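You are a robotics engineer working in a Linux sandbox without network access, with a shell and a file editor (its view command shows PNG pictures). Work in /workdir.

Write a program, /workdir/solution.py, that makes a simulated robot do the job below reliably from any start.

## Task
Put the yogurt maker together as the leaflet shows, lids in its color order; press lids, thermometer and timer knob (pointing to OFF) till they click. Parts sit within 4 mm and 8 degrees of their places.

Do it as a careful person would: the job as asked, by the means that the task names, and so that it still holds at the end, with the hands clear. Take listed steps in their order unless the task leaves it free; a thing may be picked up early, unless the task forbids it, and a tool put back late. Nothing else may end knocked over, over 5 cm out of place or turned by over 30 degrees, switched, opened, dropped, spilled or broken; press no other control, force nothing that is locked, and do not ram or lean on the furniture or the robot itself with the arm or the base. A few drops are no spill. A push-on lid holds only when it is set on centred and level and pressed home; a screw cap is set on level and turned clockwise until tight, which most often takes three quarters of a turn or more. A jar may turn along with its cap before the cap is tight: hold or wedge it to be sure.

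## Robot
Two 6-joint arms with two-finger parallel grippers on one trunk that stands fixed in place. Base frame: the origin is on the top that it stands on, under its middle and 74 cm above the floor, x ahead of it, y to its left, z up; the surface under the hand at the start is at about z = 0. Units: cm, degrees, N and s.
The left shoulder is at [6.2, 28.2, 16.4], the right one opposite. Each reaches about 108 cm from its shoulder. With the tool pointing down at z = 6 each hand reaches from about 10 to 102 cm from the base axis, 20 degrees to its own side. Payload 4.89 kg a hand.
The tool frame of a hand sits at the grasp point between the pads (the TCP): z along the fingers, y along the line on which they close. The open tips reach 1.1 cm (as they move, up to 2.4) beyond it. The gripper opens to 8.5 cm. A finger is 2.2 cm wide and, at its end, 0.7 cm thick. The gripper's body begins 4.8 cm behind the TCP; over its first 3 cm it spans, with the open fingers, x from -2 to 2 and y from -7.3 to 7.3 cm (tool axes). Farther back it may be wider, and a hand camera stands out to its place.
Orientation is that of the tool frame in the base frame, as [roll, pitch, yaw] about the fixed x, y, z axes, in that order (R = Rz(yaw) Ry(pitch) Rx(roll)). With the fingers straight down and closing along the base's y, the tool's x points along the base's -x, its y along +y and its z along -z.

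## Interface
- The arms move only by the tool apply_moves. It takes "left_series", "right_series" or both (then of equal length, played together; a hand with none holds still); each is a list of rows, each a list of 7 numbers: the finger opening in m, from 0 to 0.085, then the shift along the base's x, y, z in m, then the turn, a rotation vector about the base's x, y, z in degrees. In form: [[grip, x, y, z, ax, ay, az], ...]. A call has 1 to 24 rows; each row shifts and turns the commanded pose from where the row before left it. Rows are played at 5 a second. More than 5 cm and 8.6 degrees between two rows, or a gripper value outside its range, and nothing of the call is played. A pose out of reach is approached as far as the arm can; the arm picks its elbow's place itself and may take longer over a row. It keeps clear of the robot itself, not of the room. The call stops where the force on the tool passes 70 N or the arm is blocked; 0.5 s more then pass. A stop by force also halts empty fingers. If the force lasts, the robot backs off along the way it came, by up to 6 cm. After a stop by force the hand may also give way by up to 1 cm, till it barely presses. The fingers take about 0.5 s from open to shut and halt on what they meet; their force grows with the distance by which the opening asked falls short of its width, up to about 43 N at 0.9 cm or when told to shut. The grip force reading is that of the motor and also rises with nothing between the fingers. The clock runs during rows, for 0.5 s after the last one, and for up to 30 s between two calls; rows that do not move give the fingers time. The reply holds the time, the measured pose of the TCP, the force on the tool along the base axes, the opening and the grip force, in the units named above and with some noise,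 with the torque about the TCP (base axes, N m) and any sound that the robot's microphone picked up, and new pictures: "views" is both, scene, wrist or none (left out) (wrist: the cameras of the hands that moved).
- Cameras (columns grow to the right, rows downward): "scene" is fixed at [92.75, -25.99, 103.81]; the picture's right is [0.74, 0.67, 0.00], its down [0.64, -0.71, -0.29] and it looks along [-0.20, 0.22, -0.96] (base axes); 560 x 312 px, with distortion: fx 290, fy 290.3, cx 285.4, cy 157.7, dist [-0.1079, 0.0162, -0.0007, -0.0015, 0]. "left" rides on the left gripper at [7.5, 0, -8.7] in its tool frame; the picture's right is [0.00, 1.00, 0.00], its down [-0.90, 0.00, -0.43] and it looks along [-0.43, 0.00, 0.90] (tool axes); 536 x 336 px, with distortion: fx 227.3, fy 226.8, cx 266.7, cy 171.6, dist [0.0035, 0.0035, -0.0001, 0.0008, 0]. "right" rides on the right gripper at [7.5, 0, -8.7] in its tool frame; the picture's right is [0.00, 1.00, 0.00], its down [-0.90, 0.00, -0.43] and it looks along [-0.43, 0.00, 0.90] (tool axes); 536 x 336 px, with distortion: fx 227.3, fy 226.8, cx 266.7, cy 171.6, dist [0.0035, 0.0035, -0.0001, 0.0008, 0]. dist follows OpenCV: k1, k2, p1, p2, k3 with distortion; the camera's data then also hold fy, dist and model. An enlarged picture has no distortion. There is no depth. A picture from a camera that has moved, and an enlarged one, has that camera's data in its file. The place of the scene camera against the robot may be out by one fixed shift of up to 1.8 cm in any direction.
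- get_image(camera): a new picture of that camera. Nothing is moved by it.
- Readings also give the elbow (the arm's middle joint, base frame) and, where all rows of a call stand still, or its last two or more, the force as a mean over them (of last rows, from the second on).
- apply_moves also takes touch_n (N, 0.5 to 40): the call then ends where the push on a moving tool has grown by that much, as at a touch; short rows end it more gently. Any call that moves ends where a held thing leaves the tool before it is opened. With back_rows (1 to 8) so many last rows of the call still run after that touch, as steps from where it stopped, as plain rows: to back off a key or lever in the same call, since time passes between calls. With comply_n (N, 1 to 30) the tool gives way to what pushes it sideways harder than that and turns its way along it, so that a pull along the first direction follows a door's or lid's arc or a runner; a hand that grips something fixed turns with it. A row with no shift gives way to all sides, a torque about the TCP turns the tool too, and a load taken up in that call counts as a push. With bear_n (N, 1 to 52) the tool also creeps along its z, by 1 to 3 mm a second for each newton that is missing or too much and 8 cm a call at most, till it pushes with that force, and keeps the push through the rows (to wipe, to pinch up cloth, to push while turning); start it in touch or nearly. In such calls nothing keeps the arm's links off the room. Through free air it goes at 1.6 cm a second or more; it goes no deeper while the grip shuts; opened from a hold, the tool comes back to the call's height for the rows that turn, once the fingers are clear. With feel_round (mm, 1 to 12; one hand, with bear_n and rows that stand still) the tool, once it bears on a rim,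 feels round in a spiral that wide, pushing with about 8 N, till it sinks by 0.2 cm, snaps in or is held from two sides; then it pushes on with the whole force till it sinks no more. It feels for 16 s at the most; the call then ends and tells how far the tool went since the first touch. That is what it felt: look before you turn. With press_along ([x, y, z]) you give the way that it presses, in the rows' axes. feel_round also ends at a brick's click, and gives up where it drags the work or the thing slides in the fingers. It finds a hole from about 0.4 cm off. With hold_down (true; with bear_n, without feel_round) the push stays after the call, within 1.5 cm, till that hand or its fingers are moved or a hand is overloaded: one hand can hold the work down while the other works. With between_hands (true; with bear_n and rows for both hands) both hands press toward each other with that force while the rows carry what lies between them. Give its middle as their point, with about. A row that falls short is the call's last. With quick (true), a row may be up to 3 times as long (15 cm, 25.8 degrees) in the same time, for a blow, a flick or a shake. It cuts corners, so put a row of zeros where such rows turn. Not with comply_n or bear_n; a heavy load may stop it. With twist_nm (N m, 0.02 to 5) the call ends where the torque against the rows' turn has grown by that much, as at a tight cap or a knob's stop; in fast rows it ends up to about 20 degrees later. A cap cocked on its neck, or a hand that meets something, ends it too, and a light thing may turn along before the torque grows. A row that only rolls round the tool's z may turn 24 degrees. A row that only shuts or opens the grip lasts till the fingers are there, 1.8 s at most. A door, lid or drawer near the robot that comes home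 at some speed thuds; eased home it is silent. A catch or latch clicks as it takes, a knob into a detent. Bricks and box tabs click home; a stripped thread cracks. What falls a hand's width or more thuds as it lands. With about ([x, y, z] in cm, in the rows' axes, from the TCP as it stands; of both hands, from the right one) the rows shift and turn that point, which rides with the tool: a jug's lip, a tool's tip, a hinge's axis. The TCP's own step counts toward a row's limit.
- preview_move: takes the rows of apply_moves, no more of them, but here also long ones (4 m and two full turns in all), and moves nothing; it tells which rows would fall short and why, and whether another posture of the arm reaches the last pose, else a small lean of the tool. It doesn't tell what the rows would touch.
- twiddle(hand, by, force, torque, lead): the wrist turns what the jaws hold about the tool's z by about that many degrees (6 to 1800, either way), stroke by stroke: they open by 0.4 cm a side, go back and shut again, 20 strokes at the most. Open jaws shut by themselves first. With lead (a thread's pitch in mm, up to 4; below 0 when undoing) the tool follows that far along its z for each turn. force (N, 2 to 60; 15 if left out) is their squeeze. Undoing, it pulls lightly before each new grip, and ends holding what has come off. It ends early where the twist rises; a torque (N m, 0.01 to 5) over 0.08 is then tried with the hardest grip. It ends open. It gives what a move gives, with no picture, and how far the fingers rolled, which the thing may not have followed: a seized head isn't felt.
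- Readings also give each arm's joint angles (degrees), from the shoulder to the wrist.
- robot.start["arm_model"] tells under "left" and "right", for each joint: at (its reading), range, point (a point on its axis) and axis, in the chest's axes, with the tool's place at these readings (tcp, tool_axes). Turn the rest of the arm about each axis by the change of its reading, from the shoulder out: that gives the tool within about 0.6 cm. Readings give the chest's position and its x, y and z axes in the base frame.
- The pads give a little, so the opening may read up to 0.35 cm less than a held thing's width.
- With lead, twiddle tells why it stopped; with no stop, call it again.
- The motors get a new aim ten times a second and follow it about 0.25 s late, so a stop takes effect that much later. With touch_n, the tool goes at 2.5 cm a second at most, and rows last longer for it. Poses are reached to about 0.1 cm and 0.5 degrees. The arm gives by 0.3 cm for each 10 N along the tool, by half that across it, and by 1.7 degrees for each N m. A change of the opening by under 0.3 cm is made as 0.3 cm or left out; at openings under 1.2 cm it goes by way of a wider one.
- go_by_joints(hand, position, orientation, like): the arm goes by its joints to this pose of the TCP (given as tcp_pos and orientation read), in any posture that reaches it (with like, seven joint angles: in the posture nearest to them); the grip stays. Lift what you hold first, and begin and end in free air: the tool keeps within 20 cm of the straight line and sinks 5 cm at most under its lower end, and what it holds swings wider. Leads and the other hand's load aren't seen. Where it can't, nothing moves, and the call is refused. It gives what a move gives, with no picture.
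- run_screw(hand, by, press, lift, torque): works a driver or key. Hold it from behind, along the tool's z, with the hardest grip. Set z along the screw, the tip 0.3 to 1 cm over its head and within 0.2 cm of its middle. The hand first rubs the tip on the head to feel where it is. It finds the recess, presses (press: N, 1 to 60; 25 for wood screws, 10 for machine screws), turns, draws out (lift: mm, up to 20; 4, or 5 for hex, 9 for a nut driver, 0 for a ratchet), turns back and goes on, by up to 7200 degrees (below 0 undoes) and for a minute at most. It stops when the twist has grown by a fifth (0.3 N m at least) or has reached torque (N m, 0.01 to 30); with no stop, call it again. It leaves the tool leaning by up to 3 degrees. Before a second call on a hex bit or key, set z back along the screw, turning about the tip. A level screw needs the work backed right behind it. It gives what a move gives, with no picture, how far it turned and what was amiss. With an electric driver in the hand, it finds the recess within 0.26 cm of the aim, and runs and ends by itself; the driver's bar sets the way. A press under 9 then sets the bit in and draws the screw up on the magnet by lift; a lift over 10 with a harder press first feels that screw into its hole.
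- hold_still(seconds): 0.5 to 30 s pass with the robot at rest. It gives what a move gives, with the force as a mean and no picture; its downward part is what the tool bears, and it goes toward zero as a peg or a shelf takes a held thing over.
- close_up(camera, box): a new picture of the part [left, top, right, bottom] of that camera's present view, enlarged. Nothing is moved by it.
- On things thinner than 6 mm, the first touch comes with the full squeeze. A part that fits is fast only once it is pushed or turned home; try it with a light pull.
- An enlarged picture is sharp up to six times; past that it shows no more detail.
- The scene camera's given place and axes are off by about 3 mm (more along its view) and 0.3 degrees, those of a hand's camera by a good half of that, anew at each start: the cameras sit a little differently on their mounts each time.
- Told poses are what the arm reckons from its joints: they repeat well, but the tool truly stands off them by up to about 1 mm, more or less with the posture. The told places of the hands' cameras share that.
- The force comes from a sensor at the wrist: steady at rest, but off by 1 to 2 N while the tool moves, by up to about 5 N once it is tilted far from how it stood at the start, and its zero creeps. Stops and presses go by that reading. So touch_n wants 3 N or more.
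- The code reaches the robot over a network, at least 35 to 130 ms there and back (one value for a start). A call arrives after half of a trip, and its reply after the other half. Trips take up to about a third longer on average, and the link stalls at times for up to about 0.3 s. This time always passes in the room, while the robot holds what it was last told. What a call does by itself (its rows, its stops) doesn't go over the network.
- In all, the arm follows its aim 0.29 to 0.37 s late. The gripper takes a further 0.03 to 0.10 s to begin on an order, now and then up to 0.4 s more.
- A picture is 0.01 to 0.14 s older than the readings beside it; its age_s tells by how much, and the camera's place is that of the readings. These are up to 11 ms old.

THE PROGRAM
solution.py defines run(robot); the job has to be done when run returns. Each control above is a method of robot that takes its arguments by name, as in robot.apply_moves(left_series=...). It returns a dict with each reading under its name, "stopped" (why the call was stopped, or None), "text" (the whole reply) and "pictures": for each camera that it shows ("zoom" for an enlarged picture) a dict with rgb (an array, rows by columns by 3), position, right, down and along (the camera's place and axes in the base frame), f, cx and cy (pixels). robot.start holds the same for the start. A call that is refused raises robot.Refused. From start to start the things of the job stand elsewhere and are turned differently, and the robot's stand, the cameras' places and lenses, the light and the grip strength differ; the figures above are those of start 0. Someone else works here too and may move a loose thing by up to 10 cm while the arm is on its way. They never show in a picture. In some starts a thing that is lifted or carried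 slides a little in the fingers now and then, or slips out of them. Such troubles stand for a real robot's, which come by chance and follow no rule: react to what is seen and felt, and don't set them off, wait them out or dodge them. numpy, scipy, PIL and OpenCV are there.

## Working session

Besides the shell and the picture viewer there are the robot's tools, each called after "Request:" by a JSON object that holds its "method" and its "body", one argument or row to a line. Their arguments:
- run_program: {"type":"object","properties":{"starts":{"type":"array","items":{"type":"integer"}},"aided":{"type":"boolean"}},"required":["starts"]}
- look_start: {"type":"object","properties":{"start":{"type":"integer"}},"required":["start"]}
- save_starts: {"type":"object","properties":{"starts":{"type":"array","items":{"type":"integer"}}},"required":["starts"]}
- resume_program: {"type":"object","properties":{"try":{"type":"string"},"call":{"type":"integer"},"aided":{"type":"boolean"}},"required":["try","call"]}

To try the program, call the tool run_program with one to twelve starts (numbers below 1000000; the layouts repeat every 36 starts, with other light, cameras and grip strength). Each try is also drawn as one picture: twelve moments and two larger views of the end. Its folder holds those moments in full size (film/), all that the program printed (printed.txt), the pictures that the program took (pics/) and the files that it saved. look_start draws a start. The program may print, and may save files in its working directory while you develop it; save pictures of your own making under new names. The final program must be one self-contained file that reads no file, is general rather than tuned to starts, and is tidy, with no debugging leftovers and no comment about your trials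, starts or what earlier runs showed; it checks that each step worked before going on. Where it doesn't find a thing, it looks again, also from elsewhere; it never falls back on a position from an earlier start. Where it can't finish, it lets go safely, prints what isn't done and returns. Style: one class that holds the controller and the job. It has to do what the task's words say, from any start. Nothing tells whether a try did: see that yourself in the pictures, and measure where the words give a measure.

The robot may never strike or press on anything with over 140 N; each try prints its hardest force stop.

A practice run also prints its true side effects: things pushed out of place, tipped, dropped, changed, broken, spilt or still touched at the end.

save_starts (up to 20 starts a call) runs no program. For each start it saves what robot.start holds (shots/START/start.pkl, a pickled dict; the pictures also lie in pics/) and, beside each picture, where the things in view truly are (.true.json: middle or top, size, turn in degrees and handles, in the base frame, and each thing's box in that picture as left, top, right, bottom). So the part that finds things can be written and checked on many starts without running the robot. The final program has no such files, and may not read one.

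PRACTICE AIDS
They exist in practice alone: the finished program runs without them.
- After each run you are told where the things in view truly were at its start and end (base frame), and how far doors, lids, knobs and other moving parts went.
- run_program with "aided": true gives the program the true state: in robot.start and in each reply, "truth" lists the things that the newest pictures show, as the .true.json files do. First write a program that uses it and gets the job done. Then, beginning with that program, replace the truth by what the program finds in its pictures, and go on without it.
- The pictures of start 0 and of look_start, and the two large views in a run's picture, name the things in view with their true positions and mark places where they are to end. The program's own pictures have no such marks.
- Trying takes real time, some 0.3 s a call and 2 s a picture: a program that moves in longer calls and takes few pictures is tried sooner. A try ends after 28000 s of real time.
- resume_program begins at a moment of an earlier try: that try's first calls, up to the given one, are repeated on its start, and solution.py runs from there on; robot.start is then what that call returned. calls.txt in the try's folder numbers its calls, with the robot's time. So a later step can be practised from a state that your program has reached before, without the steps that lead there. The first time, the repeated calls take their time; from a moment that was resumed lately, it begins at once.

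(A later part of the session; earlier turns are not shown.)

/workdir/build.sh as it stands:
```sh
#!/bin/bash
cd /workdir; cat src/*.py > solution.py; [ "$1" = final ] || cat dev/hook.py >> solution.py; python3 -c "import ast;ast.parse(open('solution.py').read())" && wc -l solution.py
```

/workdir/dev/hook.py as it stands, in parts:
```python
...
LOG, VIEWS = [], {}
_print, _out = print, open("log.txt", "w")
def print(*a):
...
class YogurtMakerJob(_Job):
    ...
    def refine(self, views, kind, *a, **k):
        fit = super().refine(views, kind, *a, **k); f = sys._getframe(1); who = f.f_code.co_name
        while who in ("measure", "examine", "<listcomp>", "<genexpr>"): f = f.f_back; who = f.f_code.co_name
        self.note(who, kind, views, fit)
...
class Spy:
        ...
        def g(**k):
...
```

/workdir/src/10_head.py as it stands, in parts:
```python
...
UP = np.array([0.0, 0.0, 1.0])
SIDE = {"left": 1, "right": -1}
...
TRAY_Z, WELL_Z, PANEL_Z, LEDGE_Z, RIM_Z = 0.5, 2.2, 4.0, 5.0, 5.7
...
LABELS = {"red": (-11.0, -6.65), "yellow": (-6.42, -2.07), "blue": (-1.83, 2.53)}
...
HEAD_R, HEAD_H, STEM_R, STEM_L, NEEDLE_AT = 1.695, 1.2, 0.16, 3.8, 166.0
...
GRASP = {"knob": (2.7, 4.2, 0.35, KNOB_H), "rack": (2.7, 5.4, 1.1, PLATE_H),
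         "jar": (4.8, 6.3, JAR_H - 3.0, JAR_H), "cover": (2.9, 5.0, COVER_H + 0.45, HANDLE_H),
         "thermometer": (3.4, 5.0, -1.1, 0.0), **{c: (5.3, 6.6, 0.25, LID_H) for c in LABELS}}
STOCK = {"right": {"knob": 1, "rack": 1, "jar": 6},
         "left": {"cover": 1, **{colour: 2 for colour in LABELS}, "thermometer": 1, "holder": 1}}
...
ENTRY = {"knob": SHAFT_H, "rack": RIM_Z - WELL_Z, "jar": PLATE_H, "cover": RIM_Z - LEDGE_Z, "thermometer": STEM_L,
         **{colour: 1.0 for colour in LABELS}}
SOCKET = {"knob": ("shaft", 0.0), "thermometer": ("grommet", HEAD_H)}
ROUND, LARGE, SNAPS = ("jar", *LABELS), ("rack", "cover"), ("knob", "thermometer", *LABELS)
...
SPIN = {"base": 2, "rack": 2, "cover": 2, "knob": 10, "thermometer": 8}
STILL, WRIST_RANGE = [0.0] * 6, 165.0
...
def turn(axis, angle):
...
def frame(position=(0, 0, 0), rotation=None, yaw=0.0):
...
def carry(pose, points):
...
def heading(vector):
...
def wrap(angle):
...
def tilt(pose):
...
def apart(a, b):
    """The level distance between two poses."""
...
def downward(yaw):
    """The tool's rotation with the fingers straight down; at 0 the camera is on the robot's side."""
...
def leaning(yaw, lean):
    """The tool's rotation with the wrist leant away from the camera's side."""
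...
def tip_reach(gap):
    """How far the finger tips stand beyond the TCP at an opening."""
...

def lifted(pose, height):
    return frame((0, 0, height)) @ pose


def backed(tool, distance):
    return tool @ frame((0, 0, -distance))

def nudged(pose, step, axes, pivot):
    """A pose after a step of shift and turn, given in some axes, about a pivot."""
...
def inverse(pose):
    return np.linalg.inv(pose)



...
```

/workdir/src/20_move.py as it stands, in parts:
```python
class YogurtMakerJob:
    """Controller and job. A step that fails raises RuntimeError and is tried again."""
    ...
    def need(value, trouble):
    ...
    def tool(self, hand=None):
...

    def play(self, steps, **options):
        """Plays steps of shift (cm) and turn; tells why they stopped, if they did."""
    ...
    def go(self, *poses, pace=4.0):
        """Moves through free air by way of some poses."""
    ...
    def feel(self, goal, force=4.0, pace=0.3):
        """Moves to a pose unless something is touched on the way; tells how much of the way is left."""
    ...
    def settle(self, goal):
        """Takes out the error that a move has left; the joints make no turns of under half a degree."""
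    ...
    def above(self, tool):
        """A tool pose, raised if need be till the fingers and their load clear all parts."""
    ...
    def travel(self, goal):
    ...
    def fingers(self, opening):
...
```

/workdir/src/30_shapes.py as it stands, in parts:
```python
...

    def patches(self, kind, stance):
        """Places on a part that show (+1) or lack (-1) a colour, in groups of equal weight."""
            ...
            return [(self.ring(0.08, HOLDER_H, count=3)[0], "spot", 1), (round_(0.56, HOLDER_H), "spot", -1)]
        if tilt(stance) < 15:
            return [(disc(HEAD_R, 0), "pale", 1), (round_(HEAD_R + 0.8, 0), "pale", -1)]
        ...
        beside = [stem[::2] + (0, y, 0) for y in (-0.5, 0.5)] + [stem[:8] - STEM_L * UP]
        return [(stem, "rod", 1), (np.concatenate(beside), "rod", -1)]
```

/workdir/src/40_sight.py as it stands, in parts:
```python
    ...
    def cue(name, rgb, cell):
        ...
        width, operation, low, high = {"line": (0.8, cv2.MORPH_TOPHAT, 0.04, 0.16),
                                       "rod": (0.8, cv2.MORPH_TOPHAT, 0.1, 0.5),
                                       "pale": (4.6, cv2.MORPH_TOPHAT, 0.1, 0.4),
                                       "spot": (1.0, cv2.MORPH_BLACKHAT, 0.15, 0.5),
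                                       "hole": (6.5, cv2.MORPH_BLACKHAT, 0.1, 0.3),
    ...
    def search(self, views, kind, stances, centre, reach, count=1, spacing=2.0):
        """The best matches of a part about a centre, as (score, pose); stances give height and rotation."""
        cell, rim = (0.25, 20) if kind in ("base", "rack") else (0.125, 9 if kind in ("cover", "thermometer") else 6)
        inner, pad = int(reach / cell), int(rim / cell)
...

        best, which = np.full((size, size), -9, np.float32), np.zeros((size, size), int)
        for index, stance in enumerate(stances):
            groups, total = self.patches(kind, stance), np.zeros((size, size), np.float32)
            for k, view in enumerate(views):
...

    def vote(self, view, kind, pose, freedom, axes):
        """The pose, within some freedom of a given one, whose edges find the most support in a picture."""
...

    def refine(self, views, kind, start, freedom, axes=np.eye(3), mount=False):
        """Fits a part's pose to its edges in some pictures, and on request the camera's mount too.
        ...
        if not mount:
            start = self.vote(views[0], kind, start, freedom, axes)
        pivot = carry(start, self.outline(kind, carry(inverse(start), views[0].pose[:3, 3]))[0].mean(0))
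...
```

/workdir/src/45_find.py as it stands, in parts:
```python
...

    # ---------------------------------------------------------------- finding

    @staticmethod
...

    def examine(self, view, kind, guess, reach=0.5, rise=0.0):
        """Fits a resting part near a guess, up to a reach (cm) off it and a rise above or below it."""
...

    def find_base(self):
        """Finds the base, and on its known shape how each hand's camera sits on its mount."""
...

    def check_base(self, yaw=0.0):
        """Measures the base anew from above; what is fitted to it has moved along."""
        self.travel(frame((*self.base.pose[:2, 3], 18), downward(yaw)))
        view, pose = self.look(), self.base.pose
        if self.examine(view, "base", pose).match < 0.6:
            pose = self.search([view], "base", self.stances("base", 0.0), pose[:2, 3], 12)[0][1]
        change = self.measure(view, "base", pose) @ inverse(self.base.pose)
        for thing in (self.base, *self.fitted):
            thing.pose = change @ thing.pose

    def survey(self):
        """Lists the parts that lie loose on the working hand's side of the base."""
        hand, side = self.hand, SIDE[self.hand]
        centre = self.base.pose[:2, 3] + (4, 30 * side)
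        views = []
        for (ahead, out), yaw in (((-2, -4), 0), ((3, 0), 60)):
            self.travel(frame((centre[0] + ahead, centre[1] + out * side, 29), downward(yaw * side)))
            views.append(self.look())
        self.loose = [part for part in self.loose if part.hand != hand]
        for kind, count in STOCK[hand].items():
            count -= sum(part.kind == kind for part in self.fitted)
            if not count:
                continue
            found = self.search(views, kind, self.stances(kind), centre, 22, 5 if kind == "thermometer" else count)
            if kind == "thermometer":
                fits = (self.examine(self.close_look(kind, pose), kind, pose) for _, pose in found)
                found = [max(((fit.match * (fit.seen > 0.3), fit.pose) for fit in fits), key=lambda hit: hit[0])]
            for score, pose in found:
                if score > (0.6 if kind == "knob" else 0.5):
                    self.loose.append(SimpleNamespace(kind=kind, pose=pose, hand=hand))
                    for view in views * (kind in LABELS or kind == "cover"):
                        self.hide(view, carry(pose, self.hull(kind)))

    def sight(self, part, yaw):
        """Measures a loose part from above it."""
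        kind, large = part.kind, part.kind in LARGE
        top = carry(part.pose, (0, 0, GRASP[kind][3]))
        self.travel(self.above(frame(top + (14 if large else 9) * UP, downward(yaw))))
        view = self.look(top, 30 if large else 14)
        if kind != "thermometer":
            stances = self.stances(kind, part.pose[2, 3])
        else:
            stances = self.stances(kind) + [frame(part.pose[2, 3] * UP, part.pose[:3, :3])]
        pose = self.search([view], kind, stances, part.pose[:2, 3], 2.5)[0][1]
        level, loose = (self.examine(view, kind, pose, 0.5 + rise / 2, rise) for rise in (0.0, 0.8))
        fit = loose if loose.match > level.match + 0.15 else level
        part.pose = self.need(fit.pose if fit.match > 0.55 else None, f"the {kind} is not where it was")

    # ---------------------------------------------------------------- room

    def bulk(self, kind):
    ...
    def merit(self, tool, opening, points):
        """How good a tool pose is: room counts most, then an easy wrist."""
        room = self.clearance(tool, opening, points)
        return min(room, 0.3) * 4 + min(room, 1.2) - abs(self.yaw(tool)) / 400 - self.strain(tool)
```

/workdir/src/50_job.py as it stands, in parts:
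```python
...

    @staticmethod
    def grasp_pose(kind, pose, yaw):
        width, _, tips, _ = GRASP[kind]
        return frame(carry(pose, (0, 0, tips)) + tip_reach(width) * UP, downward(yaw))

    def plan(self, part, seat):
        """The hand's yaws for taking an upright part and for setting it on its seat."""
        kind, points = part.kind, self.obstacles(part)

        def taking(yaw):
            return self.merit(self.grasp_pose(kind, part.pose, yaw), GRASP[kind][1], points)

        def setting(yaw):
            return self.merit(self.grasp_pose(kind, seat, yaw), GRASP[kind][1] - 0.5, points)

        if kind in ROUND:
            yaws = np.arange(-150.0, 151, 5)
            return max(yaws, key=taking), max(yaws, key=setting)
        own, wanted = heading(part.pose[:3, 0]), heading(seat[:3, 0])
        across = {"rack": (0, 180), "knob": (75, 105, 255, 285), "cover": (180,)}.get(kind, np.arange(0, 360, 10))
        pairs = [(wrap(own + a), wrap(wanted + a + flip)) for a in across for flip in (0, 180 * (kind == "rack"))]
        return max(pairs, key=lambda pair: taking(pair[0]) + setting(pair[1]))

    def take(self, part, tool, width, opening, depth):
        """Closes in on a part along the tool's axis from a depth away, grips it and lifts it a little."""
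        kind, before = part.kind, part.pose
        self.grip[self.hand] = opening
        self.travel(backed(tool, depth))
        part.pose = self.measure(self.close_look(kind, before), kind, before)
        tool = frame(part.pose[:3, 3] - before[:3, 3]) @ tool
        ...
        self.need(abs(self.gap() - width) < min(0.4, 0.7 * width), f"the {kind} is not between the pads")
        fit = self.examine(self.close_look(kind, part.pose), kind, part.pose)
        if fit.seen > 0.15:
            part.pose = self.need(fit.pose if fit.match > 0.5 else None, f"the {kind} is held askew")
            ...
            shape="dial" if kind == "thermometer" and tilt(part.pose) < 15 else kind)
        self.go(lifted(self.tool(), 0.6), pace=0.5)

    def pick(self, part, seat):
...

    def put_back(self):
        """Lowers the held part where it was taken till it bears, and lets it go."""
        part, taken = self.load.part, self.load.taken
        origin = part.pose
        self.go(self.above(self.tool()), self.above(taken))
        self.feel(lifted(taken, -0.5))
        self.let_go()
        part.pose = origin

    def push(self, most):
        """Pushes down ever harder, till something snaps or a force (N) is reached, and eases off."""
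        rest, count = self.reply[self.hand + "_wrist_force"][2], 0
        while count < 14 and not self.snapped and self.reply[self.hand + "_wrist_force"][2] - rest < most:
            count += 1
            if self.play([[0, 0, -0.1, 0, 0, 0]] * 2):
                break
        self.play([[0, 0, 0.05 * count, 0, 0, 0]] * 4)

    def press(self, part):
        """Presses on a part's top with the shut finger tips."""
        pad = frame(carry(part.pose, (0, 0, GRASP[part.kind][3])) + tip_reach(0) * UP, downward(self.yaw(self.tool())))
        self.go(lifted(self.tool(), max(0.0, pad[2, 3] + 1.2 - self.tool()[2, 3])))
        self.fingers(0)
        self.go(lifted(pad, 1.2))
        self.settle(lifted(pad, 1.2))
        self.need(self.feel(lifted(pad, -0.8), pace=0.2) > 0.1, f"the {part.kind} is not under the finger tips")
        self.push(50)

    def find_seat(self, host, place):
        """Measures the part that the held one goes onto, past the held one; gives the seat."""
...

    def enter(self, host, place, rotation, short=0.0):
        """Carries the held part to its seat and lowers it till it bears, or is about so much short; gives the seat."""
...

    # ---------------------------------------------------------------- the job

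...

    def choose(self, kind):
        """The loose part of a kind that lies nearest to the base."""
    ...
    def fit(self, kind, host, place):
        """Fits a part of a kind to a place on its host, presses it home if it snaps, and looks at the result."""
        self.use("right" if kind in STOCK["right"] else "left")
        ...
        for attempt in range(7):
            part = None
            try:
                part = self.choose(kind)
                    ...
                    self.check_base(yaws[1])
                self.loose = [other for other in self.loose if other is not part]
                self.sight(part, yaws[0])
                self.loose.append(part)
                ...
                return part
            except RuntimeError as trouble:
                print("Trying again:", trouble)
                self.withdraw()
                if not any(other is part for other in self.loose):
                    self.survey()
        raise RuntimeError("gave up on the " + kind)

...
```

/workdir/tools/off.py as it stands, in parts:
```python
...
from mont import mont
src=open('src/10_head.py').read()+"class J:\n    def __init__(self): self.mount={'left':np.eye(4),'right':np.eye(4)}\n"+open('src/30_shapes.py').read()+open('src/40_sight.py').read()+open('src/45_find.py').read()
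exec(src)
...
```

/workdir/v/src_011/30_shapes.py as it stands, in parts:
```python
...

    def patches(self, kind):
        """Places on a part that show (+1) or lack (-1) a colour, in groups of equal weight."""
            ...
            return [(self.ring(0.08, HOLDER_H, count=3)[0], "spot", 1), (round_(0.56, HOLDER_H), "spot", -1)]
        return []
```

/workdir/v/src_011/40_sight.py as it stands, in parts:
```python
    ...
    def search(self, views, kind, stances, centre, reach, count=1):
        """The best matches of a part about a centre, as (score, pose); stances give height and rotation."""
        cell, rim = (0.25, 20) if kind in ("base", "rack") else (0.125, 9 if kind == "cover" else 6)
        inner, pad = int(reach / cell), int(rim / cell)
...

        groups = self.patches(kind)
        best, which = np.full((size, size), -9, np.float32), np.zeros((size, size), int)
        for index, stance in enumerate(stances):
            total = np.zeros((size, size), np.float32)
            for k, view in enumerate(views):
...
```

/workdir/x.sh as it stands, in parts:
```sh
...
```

```bash
cd /workdir && python3 - <<'E'
p='src/30_shapes.py'; s=open(p).read()
s=s.replace('def patches(self, kind, stance):','def patches(self, kind):')
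a=s.index('        if tilt(stance) < 15:'); b=s.index('(np.concatenate(beside), "rod", -1)]\n')+len('(np.concatenate(beside), "rod", -1)]\n')
s=s[:a]+'        return []\n'+s[b:]
open(p,'w').write(s)
p='src/40_sight.py'; s=open(p).read()
s=s.replace('''                                       "rod": (0.8, cv2.MORPH_TOPHAT, 0.1, 0.5),
                                       "pale": (4.6, cv2.MORPH_TOPHAT, 0.1, 0.4),
''','')
s=s.replace('''        best, which''','''        groups = self.patches(kind)
        best, which''')
s=s.replace('groups, total = self.patches(kind, stance), np.zeros((size, size), np.float32)','total = np.zeros((size, size), np.float32)')
s=s.replace('9 if kind in ("cover", "thermometer") else 6','9 if kind == "cover" else 6')
a=s.index('    def vote('); b=s.index('    def refine(')
s=s[:a]+'''    def vote(self, views, kind, pose, freedom, axes):
        """The pose, within some freedom of a given one, whose edges find the most support in some pictures."""
        points = self.outline(kind, carry(inverse(pose), views[0].pose[:3, 3]))[0]
        size = np.linalg.norm(points - points.mean(0), axis=1).max()
        loose = np.array(freedom) > 0
        trials = np.random.default_rng(0).uniform(-1, 1, (min(20000, 300 * 3 ** loose.sum()), 6)).astype(np.float32)
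        for share in (1.0, 0.3):
            limit, pivot = share * np.array(freedom), carry(pose, points.mean(0))
            probes = [nudged(pose, 0.1 * step, axes, pivot) for step in np.diag(limit)]
            score = -0.01 * share * len(views) * (trials ** 2 @ loose)
            for view in views:
                t = self.trace(view, kind, pose, np.linalg.norm(limit[:3]) + size * np.radians(limit[3:].max()))
                moved = np.array([self.project(view, carry(probe, t.points)) for probe in probes])
                slopes = np.sum((moved - t.pixels) * t.across, 2).astype(np.float32) / 0.1
                blur = max(1.5, 2.4 * np.mean(np.linalg.norm(slopes, axis=0)) / len(trials) ** (1 / loose.sum()))
                support = np.minimum(gaussian_filter1d(t.support, blur, 1) * blur * 2.5, 1)
                width = support.shape[1]
                columns = np.clip(np.rint(2 * trials @ slopes).astype(int) + width // 2, 0, width - 1)
                score += support[np.arange(len(support)), columns].mean(1)
            pose = nudged(pose, limit * trials[np.argmax(score)], axes, pivot)
        return pose

'''+s[b:]
s=s.replace('self.vote(views[0], kind','self.vote(views, kind')
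open(p,'w').write(s)
E
cat > tools/t13.py <<'E'
exec(open('tools/t10.py').read().split("if __name__")[0])
for s in STARTS:
    V=[v for n,v,t in C if n==f'{s}thermo']; t=[t for n,v,t in C if n==f'{s}thermo'][0]; c=np.array(t['centre'])
    t0=time.time()
    sc,p=j.search(V,'thermometer',j.stances('thermometer'),c[:2]+(2.5,-1.5),7)[0]
    ax=turn('z',heading(p[:3,2])); o=[]
    for fr in ((.5,.5,0,0,0,8),(.5,.5,.6,0,10,8)):
        f=j.refine(V,'thermometer',p,fr,ax); o.append(f"m{f.match:.2f} e{carry(f.pose,(0,0,-2.5))-c} t{tilt(f.pose):.0f} z{f.pose[2,3]:.2f}")
        if fr[2]==0: g=f
    for v in V:
        f=j.refine([v],'thermometer',g.pose,(.3,.3,0,0,0,5),ax); o.append(f"m{f.match:.2f} d{apart(f.pose,g.pose):.2f}")
    print(s,s in cal,f'{sc:.2f} {time.time()-t0:.1f}s',' | '.join(o))
print([ (v.pose[:3,3]-c, heading(v.tool[:3,1])-90) for v in V])
E
python3 tools/t13.py
```

```text
0 True 0.49 1.4s m0.34 e[-1.15 -2.83 -0.01] t90 z2.20 | m0.37 e[-1.07 -2.9  -0.55] t94 z1.47 | m0.30 d0.27 | m0.58 d0.31 | m0.49 d0.08
1 True 0.54 1.3s m0.70 e[ 0.08 -0.09 -0.01] t90 z2.20 | m0.75 e[ 0.01 -0.11  0.1 ] t90 z2.30 | m0.89 d0.05 | m0.64 d0.11 | m0.86 d0.03
2 True 0.46 1.3s m0.57 e[-0.03  0.02 -0.01] t90 z2.20 | m0.63 e[-0.03  0.03  0.05] t89 z2.30 | m0.58 d0.04 | m0.65 d0.01 | m0.58 d0.03
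9 True 0.55 1.3s m0.61 e[ 0.02  0.09 -0.01] t90 z2.20 | m0.68 e[-0.02  0.1   0.12] t89 z2.35 | m0.81 d0.02 | m0.59 d0.09 | m0.62 d0.09
11 True 0.47 1.3s m0.68 e[ 0.09  0.05 -0.01] t90 z2.20 | m0.75 e[0.08 0.01 0.14] t90 z2.35 | m0.83 d0.03 | m0.71 d0.07 | m0.79 d0.04
12 True 0.54 1.3s m0.61 e[ 0.    0.01 -0.01] t90 z2.20 | m0.63 e[-0.01  0.03  0.04] t89 z2.29 | m0.71 d0.02 | m0.63 d0.02 | m0.62 d0.06
14 True 0.51 1.3s m0.66 e[ 0.09 -0.06 -0.01] t90 z2.20 | m0.80 e[ 0.02 -0.08  0.11] t90 z2.30 | m0.75 d0.04 | m0.82 d0.05 | m0.82 d0.03
19 True 0.48 1.3s m0.59 e[ 0.08 -0.01 -0.01] t90 z2.20 | m0.70 e[ 0.1  -0.04  0.16] t90 z2.37 | m0.85 d0.08 | m0.63 d0.05 | m0.68 d0.02
21 True 0.54 1.3s m0.71 e[ 0.05  0.04 -0.01] t90 z2.20 | m0.75 e[0.05 0.04 0.09] t89 z2.32 | m0.82 d0.02 | m0.67 d0.06 | m0.83 d0.03
26 True 0.52 1.3s m0.64 e[ 0.09  0.07 -0.01] t90 z2.20 | m0.69 e[0.08 0.05 0.11] t90 z2.33 | m0.80 d0.06 | m0.72 d0.04 | m0.74 d0.07
30 True 0.48 1.3s m0.69 e[-0.06 -0.06 -0.01] t90 z2.20 | m0.68 e[-0.06 -0.06  0.02] t89 z2.24 | m0.79 d0.02 | m0.76 d0.07 | m0.74 d0.04
35 True 0.65 1.3s m0.70 e[0.11 0.01 0.05] t145 z1.00 | m0.84 e[ 0.12 -0.    0.2 ] t146 z1.13 | m0.81 d0.06 | m0.78 d0.04 | m0.79 d0.05
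[(array([-7.59, -0.05, 21.69]), -0.20017453301380783), (array([ 2.38,  7.16, 21.76]), -109.6), (array([ 2.7 , -6.91, 21.75]), -249.90104719701947)]
```

```bash
cd /workdir && mkdir -p v/src_015 && cp src/*.py v/src_015/ && python3 - <<'E'
def sub(s,a,b):
    assert s.count(a)==1,(s.count(a),a); return s.replace(a,b)
def between(s,a,b,new):
    i=s.index(a); k=s.index(b,i); return s[:i]+new+s[k:]
p='src/45_find.py'; s=open(p).read()
s=sub(s,'''    # ---------------------------------------------------------------- finding
''','''    def look_round(self, point, yaws, span=None):
        """Pictures of a point from some sides, with the hand above it."""
        views = []
        for yaw in yaws:
            self.travel(self.above(frame(point + 14 * UP, downward(yaw))))
            views.append(self.look(point, span) if span else self.look())
        return views

    # ---------------------------------------------------------------- finding
''')
s=between(s,'    def examine(','    def find_base(','''    def examine(self, views, kind, guess, reach=0.5, rise=0.0):
        """Fits a resting part near a guess, up to a reach (cm) off it and a rise above or below it."""
        if kind == "thermometer" and tilt(guess) > 15:
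            axes = turn("z", heading(guess[:3, 1]) - 90)
            return self.refine(views, kind, guess, (reach, reach, rise, 0, 12 * rise, 8), axes)
        if kind == "thermometer":
            guess = self.refine(views, kind, guess, (reach, reach, rise, 0, 0, 0)).pose
            kind, guess = "dial", self.by_needle(views[0], guess)
        return self.refine(views, kind, guess, (reach, reach, rise, 0, 0, SPIN.get(kind, 0)))

    def measure(self, view, kind, guess, reach=0.5):
        """The pose of a part that rests near a guess."""
        fit = self.examine([view], kind, guess, reach)
        return self.need(fit.pose if fit.match > 0.5 and fit.seen > 0.1 else None, f"the {kind} is not where it was")

''')
s=between(s,'    def check_base(','    def survey(','''    def check_base(self, yaw=0.0):
        """Measures the base anew from above, by its cover once that is on; what is fitted has moved along."""
        mark = next((part for part in self.fitted if part.kind == "cover"), self.base)
        self.travel(self.above(frame(mark.pose[:3, 3] + 18 * UP, downward(yaw))))
        view, kind, place = self.look(), mark.kind, mark.pose[:3, 3]
        guesses = mark.pose, self.search([view], kind, self.stances(kind, place[2]), place, 12)[0][1]
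        best = max((self.examine([view], kind, guess) for guess in guesses), key=lambda fit: fit.match)
        self.need(best.match > 0.5, f"the {kind} is not where it was")
        change = best.pose @ inverse(mark.pose)
        for thing in (self.base, *self.fitted):
            thing.pose = change @ thing.pose

''')
s=between(s,'    def survey(','    # ---------------------------------------------------------------- room','''    def survey(self):
        """Lists the parts that lie loose on the working hand's side of the base."""
        hand, side = self.hand, SIDE[self.hand]
        centre = self.base.pose[:2, 3] + (4, 30 * side)
        views = []
        for (ahead, out), yaw in (((-2, -4), 0), ((3, 0), 60), ((3, -2), -80)):
            self.travel(frame((centre[0] + ahead, centre[1] + out * side, 29), downward(yaw * side)))
            views.append(self.look())
        self.loose = [part for part in self.loose if part.hand != hand]
        for kind, count in STOCK[hand].items():
            count -= sum(part.kind == kind for part in self.fitted)
            if not count:
                continue
            faint = kind == "thermometer"
            for score, pose in self.search(views, kind, self.stances(kind), centre, 22, *((5, 5.0) if faint else (count,))):
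                part = SimpleNamespace(kind=kind, pose=pose, hand=hand)
                if self.sight(part) if faint else score > (0.6 if kind == "knob" else 0.5):
                    self.loose.append(part)
                    for view in views * (kind in LABELS or kind == "cover"):
                        self.hide(view, carry(pose, self.hull(kind)))
                    if faint:
                        break

    def sight(self, part, yaw=0.0):
        """Measures a loose part from above it, the thermometer from three sides; tells whether it is there."""
        kind, place = part.kind, part.pose[:3, 3]
        if kind == "thermometer":
            views = self.look_round(place - 2 * UP, (-110, 0, 110), 18)
            stances = self.stances(kind) + [frame(place[2] * UP, part.pose[:3, :3])]
            found = self.search(views, kind, stances, place, 6, 4, 1.0)
        else:
            top = place + GRASP[kind][3] * UP
            self.travel(self.above(frame(top + (14 if kind in LARGE else 9) * UP, downward(yaw))))
            views = [self.look(top, 30 if kind in LARGE else 14)]
            found = self.search(views, kind, self.stances(kind, place[2]), place, 2.5)
        fit = max((self.examine(views, kind, pose) for _, pose in found), key=lambda fit: fit.match)
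        raised = self.examine(views, kind, fit.pose if kind == "thermometer" else found[0][1], 0.9, 0.8)
        fit = raised if raised.match > fit.match + 0.15 else fit
        if fit.match > 0.52:
            part.pose = fit.pose
        return fit.match > 0.52

''')
s=sub(s,'''        room = self.clearance(tool, opening, points)
''','''        room = min(self.clearance(tool, opening, points), carry(tool, (10.5, 0, -6.5))[2] - 1.5)
''')
open(p,'w').write(s)

p='src/50_job.py'; s=open(p).read()
s=sub(s,'''from a depth away, grips it and lifts it a little."""''','''from a depth away and grips it."""''')
s=sub(s,'''self.examine(self.close_look(kind, part.pose), kind, part.pose)
        if fit.seen > 0.15:''','''self.examine([self.close_look(kind, part.pose)], kind, part.pose)
        if fit.seen > (0.3 if tilt(part.pose) > 15 else 0.15):''')
s=sub(s,'''        self.go(lifted(self.tool(), 0.6), pace=0.5)
''','')
s=between(s,'    def put_back(','    def find_seat(','''    def put_back(self):
        """Lowers the held part where it was taken till it bears, and lets it go."""
        part, taken = self.load.part, self.load.taken
        origin = part.pose
        if apart(self.tool(), taken) > 0.5:
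            self.go(self.above(self.tool()), self.above(taken))
        self.sink(taken[2, 3])
        self.let_go()
        part.pose = origin

    def press(self, part):
        """Presses on a part's top with the shut finger tips, ever harder, till it clicks."""
        pad = frame(carry(part.pose, (0, 0, GRASP[part.kind][3])) + tip_reach(0) * UP, downward(self.yaw(self.tool())))
        self.fingers(0)
        self.go(lifted(pad, 1.2))
        self.settle(lifted(pad, 1.2))
        rest = self.force()
        self.need(self.feel(lifted(pad, -0.8), pace=0.2) > 0.1, f"the {part.kind} is not under the finger tips")
        for _ in range(22):
            if self.snapped or self.force() - rest > 50 or self.play([[0, 0, -0.1, 0, 0, 0]] * 2):
                break
        part.pose = lifted(part.pose, self.tool()[2, 3] - pad[2, 3])
        self.go(lifted(pad, 1.5), pace=0.6)
        self.need(self.snapped, f"the {part.kind} did not click")

''')
s=between(s,'    def enter(','    # ---------------------------------------------------------------- the job','''    def enter(self, host, place, rotation):
        """Carries the held part to its seat and lowers it till it bears; gives the seat."""
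        kind, leant = self.load.part.kind, rotation[2, 2] > -0.9
        entry, slack = ENTRY[kind], SLACK.get(kind, 0.5)
        self.go(lifted(self.tool(), 2.5), pace=0.7)
        for _ in range(3):
            seat = host.pose @ place
            lookout = lifted(self.aim(seat, rotation, leant), entry + 4)
            if kind not in LARGE and not leant:
                lookout[:2, 3] -= 3.5 * downward(self.yaw(lookout))[:2, 0]
            self.travel(self.above(lookout))
            self.check_load()
            if kind not in LARGE:
                seat = self.find_seat(host, place)
            brink = lifted(self.aim(seat, rotation, leant), entry + 0.7)
            self.go(self.above(brink))
            if self.feel(brink, 5.0, 0.45) > 0.3:
                continue
            self.check_load()
            goal = self.aim(seat, rotation, leant)
            self.settle(lifted(goal, entry + 0.7))
            left = self.sink(goal[2, 3])
            if slack < left < entry + 0.4:
                self.play([STILL] * 3, bear_n=8, feel_round=3, press_along=[0, 0, -1])
                left = self.sink(goal[2, 3])
            if left < slack:
                return seat
        raise RuntimeError(f"the {kind} does not go onto its seat")

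    def lay_out(self, part, spot):
        """Takes a tipped thermometer by its head or its stem and lays it on a spot."""
        points, move = self.obstacles(part), spot @ inverse(part.pose)
        along, lean = heading(part.pose[:3, 1]) - 90, (tilt(part.pose) - 90) / 2
        holds = [(2.8, 2 * STEM_R), (3.6, 2 * STEM_R)] + [(0.6, 2 * HEAD_R), (0.2, 2 * HEAD_R)] * (lean < 10)
        ways = [(frame(carry(part.pose, (0, 0, -down)) - (tip_reach(width) - 0.6) * turned[:, 2], turned), width)
                for down, width in holds for turned in (leaning(along, lean), leaning(along + 180, -lean))]
        tool, width = max(ways, key=lambda way: way[1] / 10 + sum(
            self.merit(pose, way[1] + 1.2, points) for pose in (way[0], move @ way[0])))
        self.take(part, tool, width, width + 1.2, 4.5)
        goal = spot @ inverse(self.load.held)
        self.go(lifted(self.tool(), 2.5), pace=0.7)
        self.travel(lifted(goal, 1.5))
        self.sink(goal[2, 3])
        self.let_go()
        part.pose = spot
        self.go(backed(self.tool(), 4))
        self.need(self.sight(part), "the thermometer is not where it was laid")

    def stand_up(self, part, cover, place):
        """Takes a tipped thermometer with a leaning hand and stands it in the grommet."""
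        points = self.obstacles(part)
        free = max([np.mean(self.emptied, 0), *self.emptied],
                   key=lambda xy: min(7.0, np.linalg.norm(points[:, :2] - xy, axis=1).min()))
        spot = frame((*free, TRAY_Z + HEAD_R), turn("z", 90) @ turn("y", 90))
        if apart(part.pose, spot) > 3 or abs(wrap(heading(part.pose[:3, 2]) - 90)) > 30 or tilt(part.pose) > 100:
            self.lay_out(part, spot)
        turned = leaning(heading(part.pose[:3, 2]), 45)
        middle = carry(part.pose, (0, 0, -HEAD_H / 2)) + 0.15 * UP
        self.take(part, frame(middle - (tip_reach(2 * HEAD_R) - 1.1) * turned[:, 2], turned), 2 * HEAD_R, 5.0, 4.0)
        seat = lifted(cover.pose @ place, 1.5)
        rotation = max((leaning(yaw, -45) for yaw in np.arange(-150, 151, 30)),
                       key=lambda r: self.merit(self.aim(seat, r, True), 5.0, points) + r[1, 0])
        self.leave_on(self.enter(cover, place, rotation))
        self.need(self.sight(part), "the thermometer does not stand in the grommet")

''')
s=sub(s,'''    def put_back(self):''','''    def leave_on(self, seat):
        """Lets the held part go on a seat and draws the hand back."""
        part = self.load.part
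        self.let_go()
        part.pose = frame((*seat[:2, 3], part.pose[2, 3]), seat[:3, :3])
        self.go(backed(self.tool(), 6))

    def put_back(self):''')
s=between(s,'    @staticmethod\n    def sits(','    def choose(','''    @staticmethod
    def sits(part, seat):
        """Whether a part is on a seat, or as near to it as it gets unpressed."""
        spin = abs(wrap(heading(part.pose[:3, 0]) - heading(seat[:3, 0])))
        spin = 0 if part.kind in ROUND else min(spin, 180 - spin) if part.kind == "rack" else spin
        return (apart(part.pose, seat) < 0.35 and tilt(part.pose) < 5 and spin < 5
                and abs(part.pose[2, 3] - seat[2, 3]) < max(0.5, SLACK.get(part.kind, 0)))

    def put(self, part, host, place):
        """Sets a loose part on its seat. The grommet holds a stem fast, so the thermometer is only turned in it."""
        kind, seat = part.kind, host.pose @ place
        if self.hand == "left" and kind != "thermometer" and part.pose[2, 3] < 1:
            self.emptied.append(part.pose[:2, 3])
        if tilt(part.pose) > 15:
            self.stand_up(part, host, place)
        rotation = self.pick(part, seat)
        self.snapped = False
        if kind == "thermometer" and apart(part.pose, seat) < 1.0:
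            seat = frame(part.pose[:3, 3], seat[:3, :3])
            goal = self.aim(seat, rotation)
            self.go(goal)
            self.settle(goal)
        else:
            seat = self.enter(host, place, rotation)
        self.leave_on(seat)
        part.pose = self.measure(self.close_look(kind, part.pose), kind, part.pose)
        self.need(self.sits(part, host.pose @ place), f"the {kind} is not on its seat")

''')
s=between(s,'                self.loose = [other for other in self.loose if other is not part]\n                self.sight','                self.loose = [other for other in self.loose if other is not part]\n                self.fitted','''                if not self.sight(part, yaws[0]):
                    self.survey()
                    continue
                if not self.sits(part, host.pose @ place):
                    self.put(part, host, place)
                if kind in SNAPS and not self.snapped:
                    self.press(part)
''')
s=sub(s,'''            part = None
''','')
s=sub(s,'''            except RuntimeError as trouble:
                print("Trying again:", trouble)
                self.withdraw()
                if not any(other is part for other in self.loose):
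                    self.survey()
''','''            except (RuntimeError, self.robot.Refused) as trouble:
                print("Trying again:", trouble)
                self.withdraw()
''')
s=sub(s,'presses it home if it snaps, and looks at the result.','and presses it home if it is one that clicks.')
open(p,'w').write(s)

p='src/20_move.py'; s=open(p).read()
s=sub(s,'''    def play(self''','''    def force(self):
        return self.reply[self.hand + "_wrist_force"][2]

    def play(self''')
s=sub(s,'''

def lifted(pose, height):
    return frame((0, 0, height)) @ pose

''','\n')
open(p,'w').write(s)
p='src/10_head.py'; s=open(p).read()
s=sub(s,'''SOCKET = ''','''# How far above its seat a part may come to rest, where that is not 0.5.
SLACK = {"cover": 0.25, "thermometer": 2.9}
SOCKET = ''')
open(p,'w').write(s)
p='dev/hook.py'; s=open(p).read()
s=between(s,'    def push(self','    def take(','''    def press(self, part):
        z = part.pose[2, 3]; self.robot.peak = 0
        try: super().press(part)
        finally: print(f"  c{self.robot.calls} press peak {self.robot.peak} dz {part.pose[2, 3] - z:.2f} snapped {self.snapped}")
    def sight(self, part, *a):
        ok = super().sight(part, *a)
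        if not ok: print(f"NOT SIGHTED {part.kind} c{self.robot.calls}")
        return ok
''')
s=s.replace('"<genexpr>")','"<genexpr>", "<lambda>")')
open(p,'w').write(s)
E
head -8 src/20_move.py; ./build.sh; cat dev/x0.py; ls dev
```

```text
class YogurtMakerJob:
    """Controller and job. A step that fails raises RuntimeError and is tried again."""

    def __init__(self, robot):
        self.robot, self.reply, self.hand = robot, robot.start, "right"
        self.grip = {hand: 8.5 for hand in SIDE}
1175 solution.py


def bare(robot, hand, grip):
    j = YogurtMakerJob.__new__(YogurtMakerJob)
    j.robot, j.reply, j.hand = Spy(robot), robot.start, hand
    j.grip = {"left": 8.5, "right": 8.5}; j.grip[hand] = grip
    j.mount = {h: np.eye(4) for h in SIDE}; j.loose, j.fitted = [], []
    j.lens = {hand: j.make_view(hand, robot.get_image(camera=hand)["pictures"][hand], j.tool(), 8.5)}
    return j
def brief(j, tag=""):
    r, h = j.reply, j.hand
    extra = [l for l in r["text"].split("\n") if not l.startswith(("left_", "right_", "chest", "time_s", "right joints", "left joints", "stops so far"))]
    print(tag, r["time_s"], r[h + "_tcp_pos"], r[h + "_orientation"], "F", r[h + "_wrist_force"], "T", r[h + "_ft_torque"], "gap", r[h + "_finger_gap"], extra)
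base.py
hook.py
s1.py
s2.py
s3.py
x0.py
x1.pyTraceback (most recent call last):
  File "<stdin>", line 257, in <module>
  File "<stdin>", line 2, in sub
AssertionError: (0, '\n\ndef lifted(pose, height):\n    return frame((0, 0, height)) @ pose\n\n')
```

```bash
cd /workdir && tail -12 src/10_head.py && python3 - <<'E'
def sub(s,a,b):
    assert s.count(a)==1,(s.count(a),a); return s.replace(a,b)
def between(s,a,b,new):
    i=s.index(a); k=s.index(b,i); return s[:i]+new+s[k:]
p='src/20_move.py'; s=open(p).read()
s=sub(s,'''    def play(self''','''    def force(self):
        return self.reply[self.hand + "_wrist_force"][2]

    def play(self''')
open(p,'w').write(s)
p='src/10_head.py'; s=open(p).read()
s=sub(s,'''SOCKET = ''','''# How far above its seat a part may come to rest, where that is not 0.5.
SLACK = {"cover": 0.25, "thermometer": 2.9}
SOCKET = ''')
s=s[:s.index('    return np.linalg.inv(pose)')]+'    return np.linalg.inv(pose)\n'
open(p,'w').write(s)
p='dev/hook.py'; s=open(p).read()
s=between(s,'    def push(self','    def take(','''    def press(self, part):
        z = part.pose[2, 3]; self.robot.peak = 0
        try: super().press(part)
        finally: print(f"  c{self.robot.calls} press peak {self.robot.peak} dz {part.pose[2, 3] - z:.2f} snapped {self.snapped}")
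    def sight(self, part, *a):
        ok = super().sight(part, *a)
        if not ok: print(f"NOT SIGHTED {part.kind} c{self.robot.calls}")
        return ok
''')
s=s.replace('"<genexpr>")','"<genexpr>", "<lambda>")')
open(p,'w').write(s)
E
./build.sh; grep -n "def lifted" solution.py; python3 -m pyflakes solution.py 2>&1 | head
cat > dev/x2.py <<'E'

def run(robot):
    j = YogurtMakerJob(Spy(robot))
    try:
        j.find_base(); j.use("left"); j.survey()
        for p in j.loose:
            if p.kind == "thermometer": _print("THERMO", carry(p.pose, (0, 0, -2.5)), f"tilt {tilt(p.pose):.0f}", LOG[-1]["true"] and LOG[-1]["true"]["centre"])
        _print([p.kind for p in j.loose])
    except Exception:
        import traceback; print("CRASH", traceback.format_exc()[-700:])
    finally:
        pickle.dump(LOG, open("log.pkl", "wb"))
E
./x.sh dev/x2.py
```

```text
    """A pose after a step of shift and turn, given in some axes, about a pivot."""
    spin = Rotation.from_rotvec(axes @ step[3:], degrees=True).as_matrix()
    return frame(pivot + axes @ step[:3] - spin @ pivot, spin) @ pose


def inverse(pose):
    return np.linalg.inv(pose)



def lifted(pose, height):
    return frame((0, 0, height)) @ pose
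1181 solution.py
116:def lifted(pose, height):
python3.13: No module named pyflakes
```

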